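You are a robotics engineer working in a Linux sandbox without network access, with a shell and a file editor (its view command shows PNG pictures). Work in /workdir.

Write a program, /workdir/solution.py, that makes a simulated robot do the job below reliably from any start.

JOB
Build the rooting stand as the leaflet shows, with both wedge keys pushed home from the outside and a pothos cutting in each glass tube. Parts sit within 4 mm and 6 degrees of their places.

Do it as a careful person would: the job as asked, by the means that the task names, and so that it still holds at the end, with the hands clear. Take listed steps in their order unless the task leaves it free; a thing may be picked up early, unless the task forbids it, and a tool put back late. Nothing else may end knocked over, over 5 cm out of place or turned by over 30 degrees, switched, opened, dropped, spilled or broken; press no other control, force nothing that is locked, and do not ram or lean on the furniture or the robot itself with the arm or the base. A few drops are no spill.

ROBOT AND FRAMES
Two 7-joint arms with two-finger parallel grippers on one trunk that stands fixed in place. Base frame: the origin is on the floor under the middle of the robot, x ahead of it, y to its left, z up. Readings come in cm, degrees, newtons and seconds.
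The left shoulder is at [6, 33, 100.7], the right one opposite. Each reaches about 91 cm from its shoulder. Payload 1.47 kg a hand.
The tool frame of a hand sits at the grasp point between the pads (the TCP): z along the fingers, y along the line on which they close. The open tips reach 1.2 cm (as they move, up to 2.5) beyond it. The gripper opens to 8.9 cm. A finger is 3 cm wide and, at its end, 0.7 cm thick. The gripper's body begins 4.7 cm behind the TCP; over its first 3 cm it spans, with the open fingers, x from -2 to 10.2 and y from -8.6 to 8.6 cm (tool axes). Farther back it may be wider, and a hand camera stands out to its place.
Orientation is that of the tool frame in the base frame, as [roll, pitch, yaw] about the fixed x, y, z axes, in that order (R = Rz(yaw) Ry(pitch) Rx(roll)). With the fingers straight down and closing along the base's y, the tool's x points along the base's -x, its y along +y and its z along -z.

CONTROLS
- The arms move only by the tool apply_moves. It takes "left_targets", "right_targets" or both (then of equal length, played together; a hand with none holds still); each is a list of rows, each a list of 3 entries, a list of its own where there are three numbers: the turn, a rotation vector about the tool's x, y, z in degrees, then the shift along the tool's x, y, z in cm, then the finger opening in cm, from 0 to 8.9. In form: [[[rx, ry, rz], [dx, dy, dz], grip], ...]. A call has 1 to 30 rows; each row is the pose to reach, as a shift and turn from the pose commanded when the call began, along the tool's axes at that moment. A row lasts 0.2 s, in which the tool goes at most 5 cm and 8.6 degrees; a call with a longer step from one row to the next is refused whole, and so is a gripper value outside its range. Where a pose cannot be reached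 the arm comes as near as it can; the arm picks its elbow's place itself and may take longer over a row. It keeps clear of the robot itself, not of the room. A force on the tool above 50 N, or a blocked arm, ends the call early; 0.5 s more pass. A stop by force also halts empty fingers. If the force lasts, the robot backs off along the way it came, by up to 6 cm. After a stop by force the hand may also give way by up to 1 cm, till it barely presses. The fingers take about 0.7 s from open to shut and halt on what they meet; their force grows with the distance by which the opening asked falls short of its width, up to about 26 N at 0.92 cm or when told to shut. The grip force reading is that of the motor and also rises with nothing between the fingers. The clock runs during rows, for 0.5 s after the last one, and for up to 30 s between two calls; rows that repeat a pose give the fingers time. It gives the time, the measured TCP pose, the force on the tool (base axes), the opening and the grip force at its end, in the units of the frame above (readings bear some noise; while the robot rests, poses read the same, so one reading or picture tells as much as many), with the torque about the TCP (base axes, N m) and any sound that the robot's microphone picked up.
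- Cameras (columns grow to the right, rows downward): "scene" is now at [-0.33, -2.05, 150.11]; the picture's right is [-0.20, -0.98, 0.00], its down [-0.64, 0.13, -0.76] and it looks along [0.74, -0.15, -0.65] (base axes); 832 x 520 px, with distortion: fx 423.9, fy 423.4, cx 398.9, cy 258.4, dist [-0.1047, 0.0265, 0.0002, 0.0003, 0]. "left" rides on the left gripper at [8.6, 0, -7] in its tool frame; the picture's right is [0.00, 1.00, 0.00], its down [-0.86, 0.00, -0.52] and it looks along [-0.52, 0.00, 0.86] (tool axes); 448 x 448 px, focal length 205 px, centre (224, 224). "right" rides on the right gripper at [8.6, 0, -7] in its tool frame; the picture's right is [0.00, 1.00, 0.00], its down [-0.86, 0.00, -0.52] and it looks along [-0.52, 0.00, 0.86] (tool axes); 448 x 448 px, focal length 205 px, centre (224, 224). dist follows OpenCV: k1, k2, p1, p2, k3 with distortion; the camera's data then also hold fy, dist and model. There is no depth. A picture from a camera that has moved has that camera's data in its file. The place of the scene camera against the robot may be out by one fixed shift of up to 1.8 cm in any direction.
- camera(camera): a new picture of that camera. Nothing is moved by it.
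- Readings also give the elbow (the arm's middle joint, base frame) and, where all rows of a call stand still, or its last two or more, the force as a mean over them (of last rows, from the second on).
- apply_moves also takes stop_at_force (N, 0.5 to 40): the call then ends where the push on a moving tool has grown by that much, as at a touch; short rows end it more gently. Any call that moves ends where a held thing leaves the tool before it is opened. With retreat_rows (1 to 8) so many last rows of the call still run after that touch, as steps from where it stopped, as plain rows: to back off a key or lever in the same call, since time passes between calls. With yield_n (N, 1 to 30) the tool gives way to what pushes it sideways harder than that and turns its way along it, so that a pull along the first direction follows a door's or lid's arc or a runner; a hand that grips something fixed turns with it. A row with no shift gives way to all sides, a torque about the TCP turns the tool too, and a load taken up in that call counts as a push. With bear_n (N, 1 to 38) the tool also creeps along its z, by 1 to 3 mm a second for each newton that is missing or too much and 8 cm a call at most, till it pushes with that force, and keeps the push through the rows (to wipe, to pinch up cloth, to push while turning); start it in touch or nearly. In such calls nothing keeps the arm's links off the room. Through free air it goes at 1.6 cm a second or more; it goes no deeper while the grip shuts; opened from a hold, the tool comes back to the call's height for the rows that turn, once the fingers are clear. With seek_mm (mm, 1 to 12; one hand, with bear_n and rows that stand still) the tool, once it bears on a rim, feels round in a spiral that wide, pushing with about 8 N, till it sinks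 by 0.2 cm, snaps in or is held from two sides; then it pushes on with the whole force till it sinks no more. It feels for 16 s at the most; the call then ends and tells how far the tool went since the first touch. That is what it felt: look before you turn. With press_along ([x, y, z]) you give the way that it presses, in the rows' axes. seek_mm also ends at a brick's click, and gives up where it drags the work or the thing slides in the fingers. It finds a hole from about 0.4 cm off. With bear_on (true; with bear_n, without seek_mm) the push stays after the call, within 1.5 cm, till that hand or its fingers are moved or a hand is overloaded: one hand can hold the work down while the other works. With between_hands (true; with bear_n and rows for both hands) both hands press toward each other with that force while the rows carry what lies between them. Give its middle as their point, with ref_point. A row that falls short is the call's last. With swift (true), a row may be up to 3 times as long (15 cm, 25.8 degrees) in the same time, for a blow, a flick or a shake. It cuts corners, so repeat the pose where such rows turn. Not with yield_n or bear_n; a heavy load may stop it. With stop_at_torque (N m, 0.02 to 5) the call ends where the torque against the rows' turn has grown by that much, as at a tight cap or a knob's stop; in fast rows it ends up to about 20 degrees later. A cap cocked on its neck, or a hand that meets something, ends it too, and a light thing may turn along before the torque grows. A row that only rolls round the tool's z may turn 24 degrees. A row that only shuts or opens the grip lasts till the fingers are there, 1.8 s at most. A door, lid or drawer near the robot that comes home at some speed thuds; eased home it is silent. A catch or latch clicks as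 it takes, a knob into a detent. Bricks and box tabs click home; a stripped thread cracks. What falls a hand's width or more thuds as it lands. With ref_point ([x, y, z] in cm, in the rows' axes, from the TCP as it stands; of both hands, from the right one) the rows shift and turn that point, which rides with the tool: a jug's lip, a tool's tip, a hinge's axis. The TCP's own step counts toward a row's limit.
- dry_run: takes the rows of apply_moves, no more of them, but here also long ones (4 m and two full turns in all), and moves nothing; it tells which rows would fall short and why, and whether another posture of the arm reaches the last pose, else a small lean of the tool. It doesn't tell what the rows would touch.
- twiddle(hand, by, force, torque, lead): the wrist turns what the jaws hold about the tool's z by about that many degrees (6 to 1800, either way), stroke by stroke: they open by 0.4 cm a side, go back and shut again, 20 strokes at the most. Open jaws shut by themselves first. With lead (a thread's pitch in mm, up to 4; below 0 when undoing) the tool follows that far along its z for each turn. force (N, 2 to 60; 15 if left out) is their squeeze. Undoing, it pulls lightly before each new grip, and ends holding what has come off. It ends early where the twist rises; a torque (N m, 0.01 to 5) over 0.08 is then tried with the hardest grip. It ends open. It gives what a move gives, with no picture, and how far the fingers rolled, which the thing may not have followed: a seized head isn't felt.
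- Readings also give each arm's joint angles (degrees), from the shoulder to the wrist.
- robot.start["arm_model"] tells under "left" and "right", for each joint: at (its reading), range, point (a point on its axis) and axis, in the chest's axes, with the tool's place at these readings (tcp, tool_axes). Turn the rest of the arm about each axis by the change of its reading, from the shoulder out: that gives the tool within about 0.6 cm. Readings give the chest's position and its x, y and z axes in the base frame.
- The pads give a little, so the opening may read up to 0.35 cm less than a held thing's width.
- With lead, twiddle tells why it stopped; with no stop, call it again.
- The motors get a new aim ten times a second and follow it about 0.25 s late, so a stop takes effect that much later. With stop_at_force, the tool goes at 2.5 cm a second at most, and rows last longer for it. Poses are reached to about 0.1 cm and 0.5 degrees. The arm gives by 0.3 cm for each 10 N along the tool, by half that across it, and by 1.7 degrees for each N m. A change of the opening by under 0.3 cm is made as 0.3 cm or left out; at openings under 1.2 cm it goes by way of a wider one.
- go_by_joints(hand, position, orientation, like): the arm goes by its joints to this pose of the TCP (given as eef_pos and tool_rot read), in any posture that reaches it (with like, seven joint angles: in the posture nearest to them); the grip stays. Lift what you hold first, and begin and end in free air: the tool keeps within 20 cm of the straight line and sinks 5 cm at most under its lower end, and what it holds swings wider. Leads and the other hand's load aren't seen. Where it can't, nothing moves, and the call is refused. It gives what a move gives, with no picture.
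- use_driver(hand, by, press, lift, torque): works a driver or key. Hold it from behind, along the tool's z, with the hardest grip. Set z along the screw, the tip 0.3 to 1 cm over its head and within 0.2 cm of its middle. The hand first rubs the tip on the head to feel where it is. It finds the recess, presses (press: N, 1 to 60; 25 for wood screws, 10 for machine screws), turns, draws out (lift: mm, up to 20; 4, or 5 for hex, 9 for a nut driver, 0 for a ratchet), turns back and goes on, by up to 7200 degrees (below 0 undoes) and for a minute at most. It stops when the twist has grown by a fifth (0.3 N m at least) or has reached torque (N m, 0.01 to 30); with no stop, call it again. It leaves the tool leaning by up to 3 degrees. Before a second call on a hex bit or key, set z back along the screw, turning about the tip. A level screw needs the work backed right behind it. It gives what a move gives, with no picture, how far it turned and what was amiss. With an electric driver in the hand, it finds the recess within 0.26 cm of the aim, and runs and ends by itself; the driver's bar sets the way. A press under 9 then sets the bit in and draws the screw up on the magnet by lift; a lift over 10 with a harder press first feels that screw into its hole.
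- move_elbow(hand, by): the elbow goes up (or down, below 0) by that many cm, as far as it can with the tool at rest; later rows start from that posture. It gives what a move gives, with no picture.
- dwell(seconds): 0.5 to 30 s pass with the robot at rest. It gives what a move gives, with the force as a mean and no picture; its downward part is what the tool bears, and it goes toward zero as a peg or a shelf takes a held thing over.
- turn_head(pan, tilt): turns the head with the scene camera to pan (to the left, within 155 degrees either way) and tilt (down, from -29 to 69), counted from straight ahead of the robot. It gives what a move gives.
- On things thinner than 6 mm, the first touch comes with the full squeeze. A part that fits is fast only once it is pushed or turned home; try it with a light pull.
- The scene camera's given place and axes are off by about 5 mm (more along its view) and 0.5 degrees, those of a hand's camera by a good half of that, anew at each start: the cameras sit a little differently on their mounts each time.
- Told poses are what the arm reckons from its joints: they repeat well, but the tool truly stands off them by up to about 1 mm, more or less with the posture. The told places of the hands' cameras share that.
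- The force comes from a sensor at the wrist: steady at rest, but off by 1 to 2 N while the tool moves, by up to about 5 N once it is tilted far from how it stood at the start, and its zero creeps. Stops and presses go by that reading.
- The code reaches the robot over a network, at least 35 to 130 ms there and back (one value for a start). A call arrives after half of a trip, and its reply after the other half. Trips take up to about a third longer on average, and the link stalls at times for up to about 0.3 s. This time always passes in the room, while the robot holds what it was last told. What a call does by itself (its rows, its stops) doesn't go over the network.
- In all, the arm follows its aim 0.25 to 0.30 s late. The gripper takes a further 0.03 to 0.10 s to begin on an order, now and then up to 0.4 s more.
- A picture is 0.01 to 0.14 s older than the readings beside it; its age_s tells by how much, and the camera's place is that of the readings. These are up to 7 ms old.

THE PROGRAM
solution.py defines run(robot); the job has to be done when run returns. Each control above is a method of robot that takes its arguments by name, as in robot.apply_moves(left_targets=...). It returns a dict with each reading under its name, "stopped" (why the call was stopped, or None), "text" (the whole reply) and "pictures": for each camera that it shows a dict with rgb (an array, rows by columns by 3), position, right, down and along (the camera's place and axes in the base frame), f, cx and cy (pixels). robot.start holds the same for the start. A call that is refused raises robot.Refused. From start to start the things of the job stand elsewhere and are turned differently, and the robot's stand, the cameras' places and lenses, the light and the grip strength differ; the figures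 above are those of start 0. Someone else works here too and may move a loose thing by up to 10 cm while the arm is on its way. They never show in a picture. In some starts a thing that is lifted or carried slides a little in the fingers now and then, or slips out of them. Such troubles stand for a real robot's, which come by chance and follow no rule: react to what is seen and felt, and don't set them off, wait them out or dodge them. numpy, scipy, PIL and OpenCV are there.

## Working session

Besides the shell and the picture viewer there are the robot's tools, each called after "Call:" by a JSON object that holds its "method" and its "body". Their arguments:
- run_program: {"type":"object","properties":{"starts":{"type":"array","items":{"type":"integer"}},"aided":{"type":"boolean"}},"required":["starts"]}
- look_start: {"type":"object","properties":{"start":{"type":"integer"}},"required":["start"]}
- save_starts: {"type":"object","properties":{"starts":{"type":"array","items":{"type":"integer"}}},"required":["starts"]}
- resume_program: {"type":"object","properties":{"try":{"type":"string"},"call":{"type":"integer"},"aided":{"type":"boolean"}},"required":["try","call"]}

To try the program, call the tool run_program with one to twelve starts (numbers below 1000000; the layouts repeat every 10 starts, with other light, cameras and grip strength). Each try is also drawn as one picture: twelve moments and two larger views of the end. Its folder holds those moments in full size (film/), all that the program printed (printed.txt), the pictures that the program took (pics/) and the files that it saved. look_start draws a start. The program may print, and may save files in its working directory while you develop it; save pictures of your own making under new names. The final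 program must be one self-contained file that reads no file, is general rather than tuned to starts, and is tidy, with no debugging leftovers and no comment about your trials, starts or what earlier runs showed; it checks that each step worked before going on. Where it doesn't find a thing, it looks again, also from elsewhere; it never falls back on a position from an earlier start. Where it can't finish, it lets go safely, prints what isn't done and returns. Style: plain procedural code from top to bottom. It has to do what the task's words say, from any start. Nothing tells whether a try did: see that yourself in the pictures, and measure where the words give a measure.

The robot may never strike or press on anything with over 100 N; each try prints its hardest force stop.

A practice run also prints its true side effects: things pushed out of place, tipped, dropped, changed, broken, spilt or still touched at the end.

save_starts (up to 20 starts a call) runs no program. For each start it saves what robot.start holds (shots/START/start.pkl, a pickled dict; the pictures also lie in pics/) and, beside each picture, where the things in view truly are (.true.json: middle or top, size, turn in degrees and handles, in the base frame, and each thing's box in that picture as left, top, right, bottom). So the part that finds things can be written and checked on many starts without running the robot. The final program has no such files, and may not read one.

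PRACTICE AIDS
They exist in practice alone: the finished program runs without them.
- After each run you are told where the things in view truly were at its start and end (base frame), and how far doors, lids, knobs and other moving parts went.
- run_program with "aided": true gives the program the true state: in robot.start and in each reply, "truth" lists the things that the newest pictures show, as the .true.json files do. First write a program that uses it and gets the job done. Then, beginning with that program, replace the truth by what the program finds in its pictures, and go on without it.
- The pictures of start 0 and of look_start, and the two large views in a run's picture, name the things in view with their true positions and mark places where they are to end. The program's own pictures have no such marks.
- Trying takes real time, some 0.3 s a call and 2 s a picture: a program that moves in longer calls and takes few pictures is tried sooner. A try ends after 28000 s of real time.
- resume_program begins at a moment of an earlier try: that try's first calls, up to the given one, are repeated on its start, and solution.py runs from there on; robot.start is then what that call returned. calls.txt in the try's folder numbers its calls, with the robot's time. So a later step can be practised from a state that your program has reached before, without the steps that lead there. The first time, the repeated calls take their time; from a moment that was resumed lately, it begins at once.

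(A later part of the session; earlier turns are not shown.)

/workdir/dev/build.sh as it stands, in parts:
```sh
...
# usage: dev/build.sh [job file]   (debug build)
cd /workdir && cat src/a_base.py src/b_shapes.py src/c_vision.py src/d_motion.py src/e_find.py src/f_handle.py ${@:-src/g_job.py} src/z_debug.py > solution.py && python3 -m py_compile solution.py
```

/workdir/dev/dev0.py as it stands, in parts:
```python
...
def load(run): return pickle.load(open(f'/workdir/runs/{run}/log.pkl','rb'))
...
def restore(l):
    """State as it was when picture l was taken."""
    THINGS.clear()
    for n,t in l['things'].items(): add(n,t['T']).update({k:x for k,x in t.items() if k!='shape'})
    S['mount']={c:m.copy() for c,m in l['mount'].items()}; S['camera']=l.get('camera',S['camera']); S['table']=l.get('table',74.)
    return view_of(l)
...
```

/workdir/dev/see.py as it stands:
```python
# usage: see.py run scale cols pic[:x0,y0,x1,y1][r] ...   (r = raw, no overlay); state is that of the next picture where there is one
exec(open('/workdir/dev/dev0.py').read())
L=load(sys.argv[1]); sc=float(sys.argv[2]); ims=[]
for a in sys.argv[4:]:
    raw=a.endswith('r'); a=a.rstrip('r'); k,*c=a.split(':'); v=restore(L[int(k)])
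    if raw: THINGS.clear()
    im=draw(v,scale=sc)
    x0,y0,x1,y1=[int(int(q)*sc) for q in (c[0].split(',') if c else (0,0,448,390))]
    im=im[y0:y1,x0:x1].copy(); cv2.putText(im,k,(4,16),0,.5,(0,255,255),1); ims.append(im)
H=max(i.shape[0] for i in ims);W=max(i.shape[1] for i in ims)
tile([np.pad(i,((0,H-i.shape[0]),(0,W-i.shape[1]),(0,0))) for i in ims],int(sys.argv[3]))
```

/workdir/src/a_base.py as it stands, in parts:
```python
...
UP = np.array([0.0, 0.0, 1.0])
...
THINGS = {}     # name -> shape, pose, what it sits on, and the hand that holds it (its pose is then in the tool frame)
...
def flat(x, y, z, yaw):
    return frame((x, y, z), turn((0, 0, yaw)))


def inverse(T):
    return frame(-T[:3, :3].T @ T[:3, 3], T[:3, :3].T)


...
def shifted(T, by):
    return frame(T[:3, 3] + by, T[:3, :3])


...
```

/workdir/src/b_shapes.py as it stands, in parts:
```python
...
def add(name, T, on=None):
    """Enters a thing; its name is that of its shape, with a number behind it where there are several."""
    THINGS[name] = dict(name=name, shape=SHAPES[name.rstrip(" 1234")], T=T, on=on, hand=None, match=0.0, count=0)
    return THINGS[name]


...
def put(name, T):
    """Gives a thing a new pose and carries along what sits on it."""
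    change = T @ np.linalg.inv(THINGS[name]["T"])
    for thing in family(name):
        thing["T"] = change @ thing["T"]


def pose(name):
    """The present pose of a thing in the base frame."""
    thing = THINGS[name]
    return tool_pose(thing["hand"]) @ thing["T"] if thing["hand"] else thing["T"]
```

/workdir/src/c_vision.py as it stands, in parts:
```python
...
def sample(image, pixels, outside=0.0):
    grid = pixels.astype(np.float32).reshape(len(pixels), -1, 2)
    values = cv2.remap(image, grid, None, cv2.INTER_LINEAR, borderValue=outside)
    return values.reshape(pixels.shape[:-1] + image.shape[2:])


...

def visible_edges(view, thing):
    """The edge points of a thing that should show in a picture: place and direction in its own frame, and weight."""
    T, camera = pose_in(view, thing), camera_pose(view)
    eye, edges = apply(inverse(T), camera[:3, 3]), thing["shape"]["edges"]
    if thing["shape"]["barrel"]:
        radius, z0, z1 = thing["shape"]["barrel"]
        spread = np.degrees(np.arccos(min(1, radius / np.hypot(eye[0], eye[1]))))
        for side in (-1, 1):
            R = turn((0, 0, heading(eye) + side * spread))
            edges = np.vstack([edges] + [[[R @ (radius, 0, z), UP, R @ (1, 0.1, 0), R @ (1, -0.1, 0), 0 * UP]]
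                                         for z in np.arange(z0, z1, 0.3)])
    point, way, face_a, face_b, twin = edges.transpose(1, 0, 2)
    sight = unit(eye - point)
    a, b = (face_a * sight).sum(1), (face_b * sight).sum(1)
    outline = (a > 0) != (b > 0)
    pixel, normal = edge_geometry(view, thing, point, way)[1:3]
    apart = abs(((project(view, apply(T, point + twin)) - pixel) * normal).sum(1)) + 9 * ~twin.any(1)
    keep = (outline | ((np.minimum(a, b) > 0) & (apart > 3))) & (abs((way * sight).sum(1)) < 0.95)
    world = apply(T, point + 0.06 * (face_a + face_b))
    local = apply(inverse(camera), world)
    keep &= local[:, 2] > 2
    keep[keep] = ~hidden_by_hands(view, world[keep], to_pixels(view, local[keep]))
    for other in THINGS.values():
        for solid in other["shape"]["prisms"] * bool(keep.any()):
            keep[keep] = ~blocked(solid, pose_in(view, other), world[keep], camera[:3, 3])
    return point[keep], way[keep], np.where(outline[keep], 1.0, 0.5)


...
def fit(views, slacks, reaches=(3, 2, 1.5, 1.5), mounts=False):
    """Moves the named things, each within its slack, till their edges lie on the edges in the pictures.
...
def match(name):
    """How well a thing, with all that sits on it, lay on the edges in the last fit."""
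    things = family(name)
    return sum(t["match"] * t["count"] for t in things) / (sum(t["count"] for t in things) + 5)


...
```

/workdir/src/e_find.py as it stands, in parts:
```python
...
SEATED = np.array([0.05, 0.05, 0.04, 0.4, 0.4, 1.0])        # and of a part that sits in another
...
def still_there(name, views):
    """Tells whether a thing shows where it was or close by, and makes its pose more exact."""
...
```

```bash
cd /workdir && sed -n 126,160p runs/013_start41/dbg.txt | cut -c1-200; for s in 40 43 44 45; do grep -E "end (wide|long)" runs/013_start$s/dbg.txt; done
```

```text
   held wide rail [0.95 0.88 0.86 0.22 0.22 0.15 0.13 0.18] 266 [-0.02 -0.04 -0.02] [-0.03 0.06 0.06]
#100  142.1 move l [64.83 2.49 93.56] e [0.02 -0.00 -0.01] [-0.0 0.0 0.1] F [0.5 0.1 -1.0] [-0.02 0.06 -0.02] w 5.61  elb 121  
#101  142.1 pic left 026
   there? base 0.76 0.76 56 1 [ 0.15 -0.07 -0.  ] -0.06
   held wide rail [0.93 0.86 0.84 0.16 0.23 0.15 0.10 0.12] 265 [-0.00 0.00 0.00] [-0.01 0.02 -0.01]
#102  143.7 move l [69.98 2.42 93.54] e [-0.00 -0.04 -0.01] [-0.1 0.0 0.2] F [-0.2 0.0 -1.2] [-0.03 -0.02 0.02] w 5.61  elb 114  
#103  144.7 move l [69.98 2.41 92.94] e [0.00 -0.00 0.02] [-0.1 0.0 0.2] F [0.2 0.0 -1.1] [-0.03 0.03 0.00] w 5.61  elb 115  
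#104  146.9 move l [69.98 2.41 91.99] e [-0.01 -0.03 -0.02] [-0.1 0.0 0.2] F [0.0 0.0 -1.0] [0.00 0.00 0.01] w 5.61  elb 115  
      tap wide rail 9.88 (0, 0) [-0.01 -0.04 9.31] [-0.06 0.04 0.16]
#105  149.3 move l [69.98 2.41 88.64] e [0.00 -0.03 -0.01] [-0.1 0.0 0.2] F [0.2 -0.1 -1.1] [0.00 0.02 0.00] w 5.61  elb 114  
#106  151.6 move l [69.98 2.41 87.69] e [0.00 -0.03 -0.01] [-0.1 0.0 0.2] F [0.1 0.1 -0.9] [-0.01 0.03 0.00] w 5.61  elb 114  
      tap wide rail 5.58 (0, 0) [-0.00 -0.04 5.02] [-0.06 0.04 0.16]
#107  154.6 move l [69.98 2.41 83.16] e [-0.01 0.03 -0.01] [-0.1 0.0 0.2] F [0.4 0.0 -0.9] [0.01 0.05 -0.02] w 5.61  elb 113  
#108  156.2 move l [69.98 2.41 82.06] e [0.02 0.02 1.07] [-0.1 -0.1 0.2] F [0.2 0.1 0.1] [-0.01 0.03 0.00] w 5.61 [20 54 4 61 13 61 -77] elb 113 stopped in row 5 (left hand): the force on the tool cha
      end wide rail [0.02 0.01 0.47] [-0.06 -0.06 0.19]
TROUBLE the wide rail does not go all the way in
#109  158.8 move l [64.98 2.42 93.54] e [-0.05 0.03 0.02] [-0.1 0.0 -0.3] F [0.4 -0.1 -0.9] [0.01 0.06 0.01] w 5.61  elb 121  
#110  158.8 pic left 027
   there? base 0.82 0.81 56 1 [-0.01  0.05 -0.02] 0.00
   held wide rail [0.95 0.89 0.87 0.87 0.26 0.23 0.20 0.13] 254 [-0.01 -0.00 -0.40] [0.00 0.00 -0.13]
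#111  160.3 move l [69.97 2.48 93.93] e [0.02 -0.01 0.01] [-0.1 0.0 -0.5] F [0.0 -0.3 -0.4] [0.04 0.00 0.01] w 5.61  elb 114  
#112  161.3 move l [69.97 2.47 93.33] e [0.02 -0.03 0.00] [-0.1 0.0 -0.5] F [0.2 0.0 -0.8] [-0.01 0.04 0.00] w 5.61  elb 115  
#113  163.5 move l [69.97 2.47 92.38] e [0.02 -0.04 -0.03] [-0.1 0.0 -0.5] F [0.2 0.1 -1.2] [-0.03 0.03 -0.01] w 5.61  elb 115  
      tap wide rail 9.88 (0, 0) [0.02 -0.04 9.30] [-0.06 0.04 -0.47]
#114  165.9 move l [69.97 2.47 89.03] e [-0.01 -0.07 -0.03] [-0.1 0.0 -0.5] F [0.4 0.1 -1.0] [-0.02 0.04 0.00] w 5.61  elb 114  
#115  168.2 move l [69.97 2.47 88.08] e [0.00 -0.08 -0.01] [-0.1 0.0 -0.4] F [-0.1 0.0 -0.9] [0.00 -0.03 0.02] w 5.61  elb 114  
      tap wide rail 5.58 (0, 0) [0.00 -0.08 5.02] [-0.06 0.04 -0.37]
#116  171.2 move l [69.97 2.47 83.55] e [-0.03 -0.04 -0.08] [-0.2 0.0 -0.4] F [0.1 0.2 -0.9] [-0.04 -0.01 0.01] w 5.61  elb 113  
#117  173.0 move l [69.97 2.47 82.45] e [0.00 -0.06 0.94] [-0.1 -0.1 -0.3] F [0.0 0.3 0.3] [-0.01 0.01 0.00] w 5.61 [18 54 6 60 11 61 -76] elb 113 stopped in row 6 (left hand): the force on the tool c
      end wide rail [0.01 -0.06 0.34] [-0.07 -0.06 -0.35]
#118  174.0 grip l 6.3 -> 6.34 0.0 [0.2 0.0 -0.1] 
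#119  175.7 move l [70.06 4.21 90.15] e [-0.05 0.03 0.02] [0.0 0.0 0.0] F [0.4 -0.3 -0.2] [0.01 0.07 -0.02] w 6.37  elb 115  
#120  175.7 pic left 028
   there? wide rail 0.85 0.88 229 1 [-0.02 -0.02  0.05] -0.10
   option long rail left az -90 tilt 20 worth 1.00 cost 0.20
      end wide rail [-0.01 -0.02 0.10] [0.02 -0.02 0.01]
      end long rail [0.03 -0.04 0.15] [-0.07 0.05 -0.10]
      end wide rail [0.02 0.01 0.04] [-0.08 0.02 -0.08]
      end long rail [0.06 -0.03 0.19] [-0.03 0.10 -0.06]
      end wide rail [-0.02 0.00 0.04] [-0.03 0.06 0.19]
      end long rail [0.04 -0.02 0.13] [0.02 0.05 0.26]
      end wide rail [-0.01 0.00 0.06] [-0.04 -0.06 -0.01]
      end long rail [0.07 0.02 0.14] [-0.00 -0.04 0.05]
```

```bash
cd /workdir && for s in 40 43; do grep -n -B28 -A3 "end upright 1" runs/013_start$s/dbg.txt | cut -c1-170; done
```

```text
86-#72  101.8 move l [70.51 26.38 86.52] e [-0.03 -0.05 -0.00] [0.1 -0.2 -0.1] F [1.2 -0.6 0.8] [0.06 0.22 0.06] w 2.97  elb 124  
87-#73  101.8 pic left 019
88-   there? upright 1 0.69 0.58 45 1 [-0.06 -0.   -0.01] -0.57
89-#74  102.8 grip l 0.0 -> 1.2 28.0 [1.1 -0.8 1.0] 
90-#75  104.1 move l [70.47 26.34 88.99] e [-0.03 0.01 0.00] [-0.0 0.1 0.0] F [1.0 -0.7 0.4] [0.07 0.20 0.06] w 1.2  elb 125  
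91-#76  104.1 pic left 020
92-   held upright 1 [0.74 0.63 0.67 0.59 0.39 0.35 0.29 0.28] 35 [0.01 -0.01 -0.02] [0.03 -0.02 0.01]
93-#77  108.5 move l [68.20 -4.78 89.94] e [-0.08 -0.01 0.03] [-0.1 0.0 0.1] F [1.1 -0.7 0.2] [0.09 0.21 0.05] w 1.2  elb 121  
94-#78  108.5 pic left 021
95-   there? base 0.97 0.97 199 1 [ 0.02  0.03 -0.02] 0.02
96-   held upright 1 [0.62 0.63 0.55 0.57 0.33 0.34 0.30 0.22] 43 [0.01 0.01 0.11] [0.76 0.00 -0.01]
97-#79  109.8 move l [68.21 -4.75 88.92] e [-0.03 -0.02 0.00] [-0.1 0.3 0.1] F [1.2 -0.9 0.3] [0.11 0.21 0.07] w 1.2  elb 120  
98-#80  111.8 move l [68.21 -4.75 87.97] e [-0.05 -0.01 0.33] [-0.1 0.3 0.1] F [1.0 -0.8 0.4] [0.10 0.25 0.07] w 1.2 [35 38 -2 90 -51 26 75] elb 120 stopped in row 7 (lef
99-      tap upright 1 1.5 (0, 0) [-0.12 -0.03 1.27] [-0.12 0.29 0.10]
100-#81  113.0 move l [68.21 -4.67 88.92] e [0.09 0.00 0.06] [-0.1 -0.1 0.2] F [1.0 -1.2 0.0] [0.14 0.16 0.10] w 1.2  elb 120  
101-#82  114.7 move l [68.21 -4.67 87.97] e [0.10 0.00 0.58] [-0.1 -0.2 0.2] F [1.0 -1.0 1.0] [0.11 0.18 0.08] w 1.2 [36 38 -2 90 -52 25 76] elb 120 stopped in row 6 (lef
102-      tap upright 1 1.5 (0, 1) [0.14 0.06 1.54] [-0.13 -0.21 0.20]
103-#83  115.7 move l [68.21 -4.83 88.92] e [-0.04 -0.02 -0.02] [0.3 -0.2 -0.4] F [1.1 -1.0 0.4] [0.12 0.21 0.09] w 1.2  elb 120  
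104-#84  117.8 move l [68.21 -4.83 87.97] e [-0.09 -0.01 0.32] [0.4 -0.0 -0.3] F [0.4 -0.9 -0.1] [0.13 0.26 0.08] w 1.2 [36 38 -2 90 -52 25 76] elb 120 stopped in row 8 (
105-      tap upright 1 1.5 (0, -1) [-0.09 -0.01 1.27] [0.40 -0.02 -0.34]
106-#85  118.8 move l [68.29 -4.75 88.92] e [0.08 0.01 0.06] [-0.3 -0.2 0.2] F [1.1 -0.7 0.2] [0.09 0.18 0.05] w 1.2  elb 120  
107-#86  120.8 move l [68.29 -4.75 87.97] e [0.03 -0.01 0.57] [-0.3 -0.5 0.1] F [1.0 -1.2 1.2] [0.13 0.15 0.09] w 1.2 [36 38 -3 90 -52 25 77] elb 120 stopped in row 8 (le
108-      tap upright 1 1.5 (1, 0) [0.21 -0.06 1.54] [-0.29 -0.51 0.07]
109-#87  121.8 move l [68.13 -4.75 88.92] e [-0.05 0.01 -0.03] [0.3 0.5 0.1] F [1.1 -0.7 0.3] [0.08 0.20 0.04] w 1.2  elb 120  
110-#88  124.0 move l [68.13 -4.75 87.97] e [-0.03 -0.04 -0.01] [0.3 0.5 0.1] F [0.9 -1.2 0.6] [0.06 0.19 0.06] w 1.2  elb 120  
111-      tap upright 1 1.5 (-1, 0) [-0.22 0.02 0.93] [0.26 0.48 0.13]
112-#89  125.1 move l [68.13 -4.75 87.52] e [-0.01 -0.02 0.04] [0.3 0.5 0.1] F [1.1 -1.0 0.3] [0.06 0.19 0.05] w 1.2  elb 120  
113-#90  127.6 move l [68.13 -4.75 86.42] e [-0.01 -0.03 0.63] [0.3 0.5 0.1] F [1.1 -0.9 1.5] [0.11 0.20 0.07] w 1.2 [36 39 -3 90 -52 25 76] elb 120 stopped in row 10 (le
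114:      end upright 1 [-0.12 0.03 0.02] [0.26 0.48 0.13]
115-#91  128.8 grip l 3.0 -> 2.97 0.1 [1.0 -0.8 0.8] 
116-#92  130.7 move l [62.60 -4.72 93.51] e [-0.04 0.07 -0.04] [-0.1 -0.1 -0.1] F [1.1 -1.0 0.4] [0.12 0.17 0.08] w 2.97  elb 124  
117-#93  130.7 pic left 022
86-#72  102.4 move l [70.80 28.79 86.64] e [-0.02 -0.01 -0.08] [-0.0 0.1 0.1] F [0.2 -0.2 -0.2] [0.04 0.02 0.03] w 2.95  elb 124  
87-#73  102.4 pic left 019
88-   there? upright 1 0.66 0.55 39 17 [-0.02 -0.05 -0.05] -0.50
89-#74  104.0 grip l 0.0 -> 1.21 27.7 [0.4 -0.2 0.1] 
90-#75  105.1 move l [70.76 28.79 89.10] e [0.00 0.04 -0.04] [0.1 0.0 -0.0] F [0.1 0.1 -0.7] [0.01 0.00 0.01] w 1.21  elb 125  
91-#76  105.1 pic left 020
92-   held upright 1 [0.60 0.53 0.47 0.40 0.35 0.35 0.20 0.31] 29 [-0.17 -0.01 -0.05] [-0.02 -0.08 -0.01]
93-#77  109.9 move l [67.64 -6.55 90.05] e [-0.02 -0.03 0.01] [-0.2 -0.1 0.1] F [0.3 -0.4 -0.4] [0.06 0.03 0.04] w 1.21  elb 120  
94-#78  109.9 pic left 021
95-   there? base 0.94 0.94 197 1 [0.16 0.06 0.03] 0.26
96-   held upright 1 [0.66 0.55 0.58 0.53 0.24 0.20 0.19 0.21] 27 [-0.01 0.04 0.02] [0.02 -0.00 0.01]
97-#79  111.2 move l [67.90 -6.49 89.17] e [0.00 -0.03 0.02] [-0.2 -0.1 -0.2] F [0.1 -0.1 -0.5] [0.02 0.02 0.02] w 1.21  elb 120  
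98-#80  113.1 move l [67.90 -6.49 88.22] e [0.03 0.02 0.33] [-0.1 0.0 -0.1] F [0.0 -0.1 -0.6] [0.03 0.04 0.02] w 1.21 [30 39 7 87 -55 28 74] elb 120 stopped in row 7 (lef
99-      tap upright 1 1.5 (0, 0) [0.03 -0.01 1.28] [-0.15 0.01 -0.11]
100-#81  114.1 move l [67.90 -6.41 89.17] e [-0.07 -0.05 0.08] [0.1 -0.0 0.1] F [0.3 0.1 -0.6] [0.00 0.02 -0.01] w 1.21  elb 120  
101-#82  116.2 move l [67.90 -6.41 88.22] e [0.01 -0.04 0.29] [0.1 -0.0 0.2] F [0.0 0.0 -0.6] [0.01 0.00 0.01] w 1.21 [30 39 6 87 -55 29 74] elb 120 stopped in row 8 (lef
102-      tap upright 1 1.5 (0, 1) [0.01 0.06 1.24] [0.08 -0.00 0.18]
103-#83  117.1 move l [67.90 -6.57 89.17] e [-0.04 0.01 0.01] [0.1 -0.0 0.1] F [0.2 -0.4 -0.9] [0.06 -0.01 0.05] w 1.21  elb 120  
104-#84  119.4 move l [67.90 -6.57 88.22] e [-0.03 -0.04 0.29] [0.0 0.0 0.1] F [0.4 0.0 -0.9] [0.01 0.01 0.01] w 1.21 [30 39 6 87 -55 29 74] elb 120 stopped in row 8 (lef
105-      tap upright 1 1.5 (0, -1) [-0.03 -0.11 1.24] [0.00 0.00 0.12]
106-#85  120.4 move l [67.98 -6.49 89.17] e [0.00 0.06 -0.08] [0.1 -0.0 0.1] F [0.2 -0.3 -0.6] [0.05 0.01 0.03] w 1.21  elb 120  
107-#86  122.2 move l [67.98 -6.49 88.22] e [0.01 0.07 0.38] [0.1 0.1 0.1] F [-0.2 -0.6 -0.7] [0.06 0.02 0.06] w 1.21 [30 39 6 87 -54 29 74] elb 120 stopped in row 6 (lef
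108-      tap upright 1 1.5 (1, 0) [0.07 0.09 1.33] [0.09 0.10 0.08]
109-#87  123.2 move l [67.82 -6.49 89.17] e [0.02 -0.05 0.00] [0.1 0.1 -0.3] F [0.3 0.0 -0.8] [0.01 0.02 0.00] w 1.21  elb 120  
110-#88  125.4 move l [67.82 -6.49 88.22] e [0.03 -0.04 0.00] [0.1 0.1 -0.3] F [0.2 0.0 -0.8] [0.01 -0.01 0.01] w 1.21  elb 120  
111-      tap upright 1 1.5 (-1, 0) [-0.07 -0.03 0.95] [0.09 0.10 -0.32]
112-#89  126.3 move l [67.82 -6.49 87.77] e [0.04 -0.05 -0.04] [0.1 0.1 -0.4] F [0.2 -0.3 -0.7] [0.04 0.00 0.03] w 1.21  elb 119  
113-#90  129.2 move l [67.82 -6.49 86.67] e [0.02 -0.10 0.52] [0.1 -0.0 -0.3] F [0.6 -0.4 -0.1] [0.05 -0.05 0.04] w 1.21 [31 40 5 88 -56 27 76] elb 119 stopped in row 11 
114:      end upright 1 [0.02 -0.09 -0.08] [0.08 -0.00 -0.32]
115-#91  130.6 grip l 3.0 -> 2.95 0.1 [0.3 -0.2 -0.3] 
116-#92  132.4 move l [62.40 -6.25 93.71] e [-0.05 0.10 -0.04] [-0.0 -0.0 -0.1] F [-0.1 -0.1 -0.4] [0.03 -0.04 0.03] w 2.95  elb 124  
117-#93  132.4 pic left 022
```

```bash
cd /workdir && cat > dev/events.py <<'EOF'
# usage: events.py run...   jumps of table things between pictures (from truth), with what was held
import pickle, sys, glob, numpy as np
for run in sys.argv[1:]:
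  for d in sorted(glob.glob(f'/workdir/runs/{run}*')):
    try: L=pickle.load(open(d+'/log.pkl','rb'))
    except Exception as e: continue
    seen={}; out=[]; heldever=set()
    for l in L:
        for n,t in (l.get('things') or {}).items():
            if t.get('hand'): heldever.add(n.rstrip(' 1234'))
        for t in l.get('truth') or []:
            n=t['name']; c=np.array(t['centre'])
            multi={'wedge key':2,'stepped upright':2,'glass tube':4,'pothos cutting':4}.get(n,1)
            lst=seen.setdefault(n,[])
            dd=[np.linalg.norm(c-x) for x in lst]
            if dd and min(dd)<0.6: continue
            if len(lst)>=multi and not any(h.split()[-1] in n and h.split()[0] in n for h in heldever):
                out.append((l['name'],n,c.round(1).tolist(),round(min(dd),1)))
            lst.append(c)
    print(d.split('/')[-1],len(L),out[:8])
EOF
python3 dev/events.py 0
```

```text
002_start10 20 []
003_start10 31 [('up_held2', 'stepped upright', [62.9, 9.9, 99.6], np.float64(26.1)), ('up_side', 'glass tube', [54.7, -13.8, 81.4], np.float64(1.1)), ('up_side3', 'glass tube', [53.8, -13.1, 81.5], np.float64(1.1)), ('up_side3', 'glass tube', [59.4, -14.5, 81.5], np.float64(0.6)), ('up_side3', 'glass tube', [64.8, -15.0, 81.5], np.float64(0.6)), ('up_side3', 'glass tube', [70.1, -15.5, 81.5], np.float64(0.6)), ('key_held', 'wedge key', [59.2, 10.0, 97.3], np.float64(25.4))]
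004_start10 14 [('tube_held2', 'glass tube', [61.3, 0.0, 97.1], np.float64(21.9)), ('cut_held2', 'pothos cutting', [61.7, -31.3, 98.4], np.float64(16.0)), ('up_side', 'pothos cutting', [51.5, -30.1, 106.4], np.float64(13.0))]
005_start20 0 []
005_start21 0 []
005_start22 0 []
006_start21 11 []
006_start22 11 []
006_start23 11 []
006_start24 11 []
006_start25 11 []
006_start26 11 []
006_start28 11 []
006_start29 11 []
007_start31 40 [('023', 'slotted block', [72.2, 21.9, 74.9], np.float64(11.3)), ('024', 'slotted block', [72.3, 28.9, 74.9], np.float64(4.4))]
008_start31 5 [('001', 'stepped upright', [72.9, 36.1, 82.8], np.float64(1.0)), ('002', 'stepped upright', [72.8, 34.1, 82.8], np.float64(2.0)), ('002', 'slotted block', [73.1, 31.3, 74.9], np.float64(1.9)), ('003', 'stepped upright', [72.9, 32.1, 82.8], np.float64(2.0)), ('003', 'slotted block', [73.2, 29.3, 74.9], np.float64(2.0)), ('004', 'stepped upright', [72.8, 30.1, 82.8], np.float64(2.0)), ('004', 'slotted block', [73.2, 27.4, 74.9], np.float64(1.9))]
009_start32 36 []
010_start32 41 []
011_start32 74 [('023', 'long rail', [70.3, 4.2, 86.3], np.float64(0.7)), ('024', 'stepped upright', [71.9, 15.3, 82.4], np.float64(0.7)), ('024', 'stepped upright', [68.5, -6.8, 82.4], np.float64(0.7)), ('061', 'stand base', [70.2, 4.2, 75.2], np.float64(0.7)), ('061', 'wide rail', [70.1, 4.2, 80.5], np.float64(0.8))]
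012_start32 87 []
013_start40 94 []
013_start41 34 []
013_start43 99 []
013_start44 33 []
013_start45 108 []
```

```bash
cd /workdir && grep -n -B6 -A22 "TROUBLE" runs/013_start45/dbg.txt | grep -E "pic|there|TROUBLE|held" | cut -c1-140 | head -40
```

```text
560-#408  602.1 pic left 095
564-#412  606.5 pic left 096
565:TROUBLE the base was not found
567-#414  613.6 pic right 097
568-   there? base 0.48 0.46 17 17 [-0.   -0.07  0.  ] -0.04
574-#420  626.4 pic left 098
578-#424  631.2 pic left 099
582-#428  636.4 pic left 100
587-#433  643.7 pic left 101
591-#437  649.3 pic left 102
595-#441  655.0 pic left 103
596:TROUBLE the base was not found
598-#443  662.1 pic right 104
599-   there? base 0.51 0.51 17 17 [-0.03 -0.06 -0.  ] -0.01
600-   held cutting 4 [0.48 0.33 0.22 0.29 0.02 0.10 0.23 0.29] 20 [0.02 0.03 -0.06] [0.00 -0.00 0.00]
612-#452  677.3 pic right 105
613-   there? cutting 4 0.68 0.36 40 17 [ 0.05  0.03 -0.03] -0.06
615-#454  680.4 pic right 106
617-#456  682.9 pic right 107
```

```bash
cd /workdir && python3 dev/see.py 013_start45 2 2 97 104
```

```text
(no output)
```

View /workdir/view/m.png

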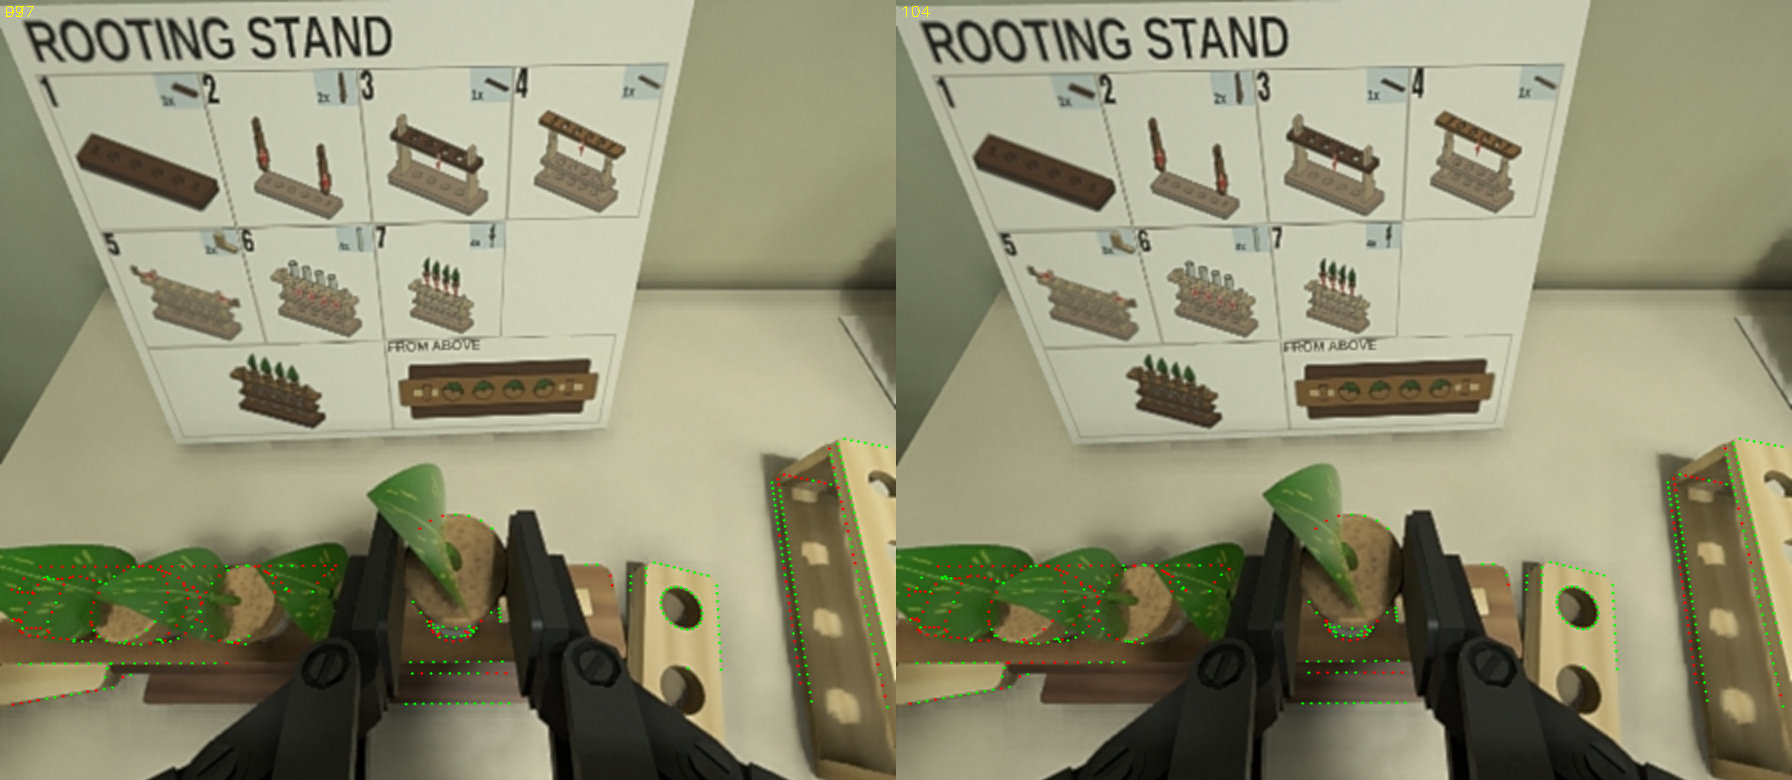

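```bash
cd /workdir && for s in 40 43 45; do echo == $s; grep -A14 "touch key" runs/013_start$s/dbg.txt | grep -vE "travel|pic" | sed -E 's/ e \[[^]]*\] \[[^]]*\]//' | cut -c1-150; done
```

```text
== 40
      touch key 2 [2.93 0.00 -0.12]
#175  243.2 move r [69.79 -10.93 90.20] F [0.2 0.2 -0.3] [-0.02 0.04 0.01] w 1.2  elb 119  
#176  246.4 move r [69.82 -9.13 90.20] F [-0.2 0.4 -0.3] [-0.05 0.04 0.02] w 1.2  elb 119  
      end key 2 [1.10 -0.01 -0.02]
#177  247.4 grip r 2.6 -> 2.61 0.0 [0.0 0.3 -0.2] 
#178  249.1 move r [69.79 -11.63 96.74] F [0.1 0.3 -0.6] [-0.02 0.02 0.00] w 2.61  elb 120  
#179  250.0 move r [69.79 -11.63 98.84] F [0.4 0.4 -0.2] [-0.04 0.06 0.01] w 2.61  elb 120  
#181  254.1 move r [70.08 -5.66 95.27] F [0.1 -0.4 0.1] [0.05 0.02 0.01] w 2.61  elb 121  
#182  255.3 grip r 6.0 -> 6.0 0.1 [0.2 -0.4 0.1] 
   there? base 0.88 0.88 59 1 [0.01 0.01 0.12] 0.06
      gap key 2 [0.34 0.40 0.66 0.83 0.44 0.41 0.33 0.49] 65 [1.16 -0.03 0.00]
#184  256.3 grip r 5.89 -> 6.0 0.2 [0.1 -0.4 0.0] 
#185  258.9 move r [71.44 -5.65 90.48] F [0.0 -0.5 -0.4] [0.06 -0.02 0.02] w 6.0  elb 119  
--
      touch key 1 [2.92 -0.02 -0.16]
#208  293.3 move l [70.41 22.70 89.72] F [-0.3 0.0 0.0] [0.00 -0.04 -0.01] w 1.2  elb 119  
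#209  296.3 move l [70.37 20.90 89.72] F [-0.4 0.0 0.0] [0.01 -0.05 -0.01] w 1.2  elb 119  
      end key 1 [1.08 0.04 -0.03]
#210  297.4 grip l 2.6 -> 2.64 0.0 [-0.1 0.1 0.0] 
#211  299.0 move l [70.39 20.90 96.72] F [-0.5 0.2 -0.1] [-0.03 -0.07 -0.02] w 2.64  elb 119  
#212  299.9 move l [70.39 20.90 98.90] F [-0.2 0.0 0.5] [-0.02 -0.02 -0.02] w 2.64  elb 119  
#214  303.7 move l [70.55 18.30 95.32] F [0.4 0.1 0.7] [-0.01 0.09 -0.03] w 2.64  elb 124  
#215  304.9 grip l 6.0 -> 6.03 0.2 [0.1 0.0 0.4] 
   there? base 0.83 0.83 61 1 [0.08 0.03 0.12] 0.21
      gap key 1 [0.23 0.47 0.86 0.84 0.39 0.34 0.35 0.20] 65 [0.91 0.06 0.00]
#217  306.1 grip l 5.41 -> 5.43 0.1 [0.0 -0.3 0.5] 
#218  308.7 move l [71.87 18.35 90.47] F [0.1 -0.4 0.5] [0.05 0.03 0.01] w 5.43  elb 122  
== 43
      touch key 2 [2.82 0.01 0.11]
#193  268.3 move r [68.99 -12.21 89.96] F [-0.3 0.1 -0.2] [-0.03 -0.04 0.00] w 1.21  elb 118  
#194  271.3 move r [69.11 -10.42 89.96] F [-0.1 0.0 0.1] [-0.01 -0.02 0.00] w 1.21  elb 117  
      end key 2 [1.10 0.05 0.22]
#195  272.3 grip r 2.6 -> 2.65 0.0 [0.0 -0.1 0.2] 
#196  274.0 move r [69.14 -10.10 96.96] F [0.0 0.4 -0.4] [-0.09 -0.01 -0.01] w 2.65  elb 116  
#197  274.9 move r [68.27 -10.41 98.97] F [-0.3 -0.1 0.0] [0.00 -0.06 -0.01] w 2.65  elb 117  
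#199  278.7 move r [69.67 -7.60 95.41] F [-0.2 0.2 0.1] [-0.06 -0.03 0.01] w 2.65  elb 122  
#200  279.9 grip r 6.0 -> 6.05 0.0 [-0.3 0.2 0.1] 
   there? base 0.76 0.76 59 1 [-0.17 -0.08  0.1 ] 0.15
      gap key 2 [0.51 0.41 0.56 0.85 0.85 0.48 0.46 0.36] 65 [1.48 -0.06 0.00]
#202  281.0 grip r 6.53 -> 6.52 0.0 [-0.3 0.2 0.2] 
#203  283.6 move r [70.84 -7.75 90.51] F [-0.2 0.5 0.0] [-0.09 -0.04 -0.01] w 6.52  elb 120  
--
      touch key 1 [2.85 -0.03 -0.13]
#226  317.3 move l [70.97 20.82 89.81] F [0.1 -0.3 -0.2] [0.05 0.02 0.01] w 1.21  elb 118  
#227  320.3 move l [70.86 19.02 89.81] F [0.0 -0.1 -0.5] [0.01 0.00 0.01] w 1.21  elb 118  
      end key 1 [1.12 -0.02 -0.06]
#228  321.4 grip l 2.6 -> 2.65 0.2 [0.0 0.0 -0.4] 
#229  323.0 move l [70.88 19.30 96.80] F [-0.4 -0.3 -0.6] [0.04 -0.05 0.01] w 2.65  elb 118  
#230  323.9 move l [70.88 19.30 98.91] F [-0.1 -0.3 -0.1] [0.05 0.00 0.02] w 2.65  elb 118  
#232  327.6 move l [70.74 16.37 95.34] F [0.0 -0.4 -0.3] [0.06 -0.01 0.02] w 2.65  elb 123  
#233  328.8 grip l 6.0 -> 6.05 0.0 [0.1 -0.1 -0.7] 
   there? base 0.78 0.78 68 1 [ 0.32 -0.1   0.14] 0.13
      gap key 1 [0.24 0.28 0.74 0.30 0.29 0.24 0.30 0.29] 65 [0.85 0.01 0.00]
#235  329.9 grip l 5.28 -> 5.33 0.0 [0.3 -0.4 -0.5] 
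#236  332.6 move l [72.39 16.27 90.53] F [0.1 -0.1 -0.3] [0.02 0.01 0.02] w 5.33  elb 121  
== 45
      touch key 2 [2.87 0.02 -0.07]
#169  234.3 move r [70.38 -11.42 90.21] F [-0.1 0.0 -0.7] [0.04 0.00 0.01] w 1.2  elb 118  
#170  237.3 move r [70.36 -9.62 90.21] F [-0.7 0.3 -0.5] [-0.01 -0.10 -0.04] w 1.2  elb 118  
      end key 2 [1.11 0.00 0.02]
#171  238.3 grip r 2.6 -> 2.6 0.0 [-0.6 0.5 -0.3] 
#172  240.0 move r [70.40 -12.12 96.75] F [-0.4 0.3 -0.6] [-0.01 -0.04 -0.02] w 2.6  elb 119  
#173  240.9 move r [70.40 -12.12 98.94] F [-0.5 0.1 0.2] [0.00 -0.08 -0.03] w 2.6  elb 119  
#175  244.9 move r [70.59 -6.21 95.37] F [-0.6 0.1 -0.3] [-0.01 -0.09 0.00] w 2.6  elb 121  
#176  246.1 grip r 6.0 -> 6.0 0.0 [-0.7 0.0 -0.4] 
   there? base 0.80 0.81 61 1 [-0.    0.07  0.17] 0.07
      gap key 2 [0.16 0.19 0.70 0.70 0.32 0.25 0.39 0.37] 68 [1.11 -0.04 0.00]
#178  247.5 grip r 5.79 -> 5.72 0.0 [-0.6 0.0 -0.4] 
#179  250.1 move r [71.92 -6.13 90.57] F [-0.8 0.2 -0.3] [-0.02 -0.13 -0.01] w 5.72  elb 118  
--
      touch key 1 [2.86 -0.01 -0.12]
#202  282.1 move l [70.14 22.24 89.77] F [-0.6 -0.2 0.2] [0.05 -0.09 0.00] w 1.2  elb 120  
#203  285.3 move l [70.15 20.44 89.77] F [-0.7 -0.3 0.0] [0.05 -0.10 0.01] w 1.2  elb 119  
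      end key 1 [1.22 0.04 -0.03]
#204  286.3 grip l 2.6 -> 2.64 0.1 [-0.7 -0.3 0.1] 
#205  287.9 move l [70.16 20.73 96.76] F [-0.8 -0.2 -0.2] [0.05 -0.12 0.01] w 2.64  elb 120  
#206  288.8 move l [70.16 20.73 98.93] F [-0.4 -0.6 0.1] [0.11 -0.05 -0.01] w 2.64  elb 120  
#208  292.5 move l [70.37 17.74 95.37] F [-0.6 -0.3 0.1] [0.05 -0.07 0.01] w 2.64  elb 124  
#209  293.7 grip l 6.0 -> 6.04 0.0 [-0.6 -0.2 0.1] 
   there? base 0.86 0.85 61 1 [0.03 0.01 0.13] 0.05
      gap key 1 [0.32 0.37 0.72 0.74 0.41 0.37 0.40 0.24] 65 [0.97 0.05 -0.00]
#211  294.8 grip l 5.52 -> 5.52 0.0 [-0.6 -0.2 0.0] 
#212  297.4 move l [71.69 17.81 90.54] F [-0.4 -0.4 0.3] [0.09 -0.04 0.02] w 5.52  elb 122  
```

```bash
cd /workdir && python3 - <<'EOF'
import re
p='src/c_vision.py'; s=open(p).read()
s=s.replace('''def visible_edges(view, thing):''','''def leafy(view, pixels):
    """Which of the pixels lie on or beside a leaf."""
    if "leaves" not in view:
        red, green, blue = cv2.GaussianBlur(view["image"], (0, 0), 1.0).transpose(2, 0, 1)
        view["leaves"] = cv2.dilate(np.float32(green > 1.25 * np.maximum(red, blue) + 4), np.ones((5, 5)))
    return sample(view["leaves"], pixels) > 0.5


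def visible_edges(view, thing):''')
s=s.replace('''    keep &= local[:, 2] > 2
''','''    keep &= (local[:, 2] > 2) & ~leafy(view, pixel)
''')
open(p,'w').write(s)
EOF
cat > dev/t3.py <<'EOF'
exec(open('/workdir/dev/dev0.py').read())
for run in sys.argv[1:]:
    L=load(run); prev={}
    for l in L:
        now={n:t['on'] for n,t in l['things'].items()}
        new=[n for n in now if now[n]=='base' and prev.get(n)!='base' and 'key' not in n]; prev=now
        if len(new)!=1: continue
        v=restore(l); n=new[0]; goal=pose(n); B=pose('base')
        out=[]
        rel=inverse(B)@goal
        sc=still_there('base',[v]); m0=match('base'); goal=pose('base')@rel
        for h in (0,0.7,1.4,2.1):
            put(n,shifted(goal,h*UP)); fit([v],{n:SEATED*(2,2,2,1,1,1)}); out.append(match(n))
            if h==0: c=THINGS[n]['count']
        null=''
        if n[:3] in('tub','cut') and n[-1]!='x' and rel[0,3]>-7:
            put(n,pose('base')@flat(-4.8,0,0,0)@rel); fit([v],{n:SEATED*(2,2,2,1,1,1)}); null='%.2f/%d'%(match(n),THINGS[n]['count'])
        print(run,l['name'],n,'base %.2f'%m0,np.round(out,2),c,null)
EOF
python3 dev/t3.py 013_start40 013_start43 013_start45
```

```text
013_start40 022 upright 1 base 0.94 [0.86 0.77 0.57 0.48] 51 
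013_start40 027 upright 2 base 0.90 [0.8  0.7  0.48 0.46] 51 
013_start40 032 wide rail base 0.83 [0.84 0.81 0.42 0.32] 222 
013_start40 037 long rail base 0.81 [0.91 0.9  0.4  0.26] 239 
013_start40 056 tube 1 base 0.80 [0.68 0.58 0.34 0.39] 48 0.34/54
013_start40 061 tube 2 base 0.75 [0.72 0.57 0.44 0.43] 48 0.33/58
013_start40 066 tube 3 base 0.71 [0.64 0.49 0.46 0.31] 50 0.41/54
013_start40 071 tube 4 base 0.68 [0.68 0.49 0.4  0.31] 48 
013_start40 076 cutting 1 base 0.74 [0.82 0.51 0.46 0.31] 34 0.30/39
013_start40 081 cutting 2 base 0.72 [0.71 0.37 0.33 0.17] 40 0.22/40
013_start40 086 cutting 3 base 0.72 [0.71 0.46 0.47 0.3 ] 40 0.26/41
013_start40 091 cutting 4 base 0.72 [0.73 0.41 0.46 0.3 ] 40 
013_start43 022 upright 1 base 0.94 [0.81 0.75 0.48 0.46] 62 
013_start43 027 upright 2 base 0.91 [0.71 0.59 0.44 0.39] 51 
013_start43 032 wide rail base 0.83 [0.89 0.56 0.41 0.29] 220 
013_start43 037 long rail base 0.77 [0.9  0.9  0.38 0.43] 238 
013_start43 061 tube 1 base 0.67 [0.79 0.49 0.32 0.32] 48 0.31/54
013_start43 066 tube 2 base 0.64 [0.56 0.4  0.39 0.26] 54 0.31/54
013_start43 071 tube 3 base 0.62 [0.62 0.46 0.31 0.3 ] 48 0.34/56
013_start43 076 tube 4 base 0.62 [0.66 0.37 0.27 0.31] 48 
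013_start43 081 cutting 1 base 0.70 [0.6  0.46 0.41 0.35] 35 0.27/39
013_start43 086 cutting 2 base 0.71 [0.67 0.37 0.35 0.24] 41 0.28/41
013_start43 091 cutting 3 base 0.67 [0.74 0.28 0.48 0.4 ] 41 0.24/41
013_start43 096 cutting 4 base 0.67 [0.7  0.5  0.46 0.28] 41 
013_start45 022 upright 1 base 0.95 [0.84 0.74 0.46 0.44] 51 
013_start45 027 upright 2 base 0.91 [0.88 0.84 0.56 0.39] 51 
013_start45 032 wide rail base 0.87 [0.9  0.58 0.47 0.39] 225 
013_start45 037 long rail base 0.83 [0.93 0.92 0.43 0.33] 241 
013_start45 056 tube 1 base 0.78 [0.66 0.41 0.34 0.2 ] 48 0.37/54
013_start45 061 tube 2 base 0.71 [0.68 0.38 0.39 0.26] 48 0.25/54
013_start45 066 tube 3 base 0.66 [0.68 0.45 0.36 0.2 ] 48 0.53/54
013_start45 071 tube 4 base 0.68 [0.6  0.5  0.39 0.23] 48 
013_start45 076 cutting 1 base 0.70 [0.78 0.49 0.44 0.31] 35 0.22/40
013_start45 081 cutting 2 base 0.72 [0.69 0.38 0.41 0.24] 40 0.24/41
013_start45 086 cutting 3 base 0.70 [0.64 0.35 0.41 0.43] 40 0.24/41
013_start45 105 cutting 4 base 0.71 [0.69 0.3  0.41 0.3 ] 40 
```

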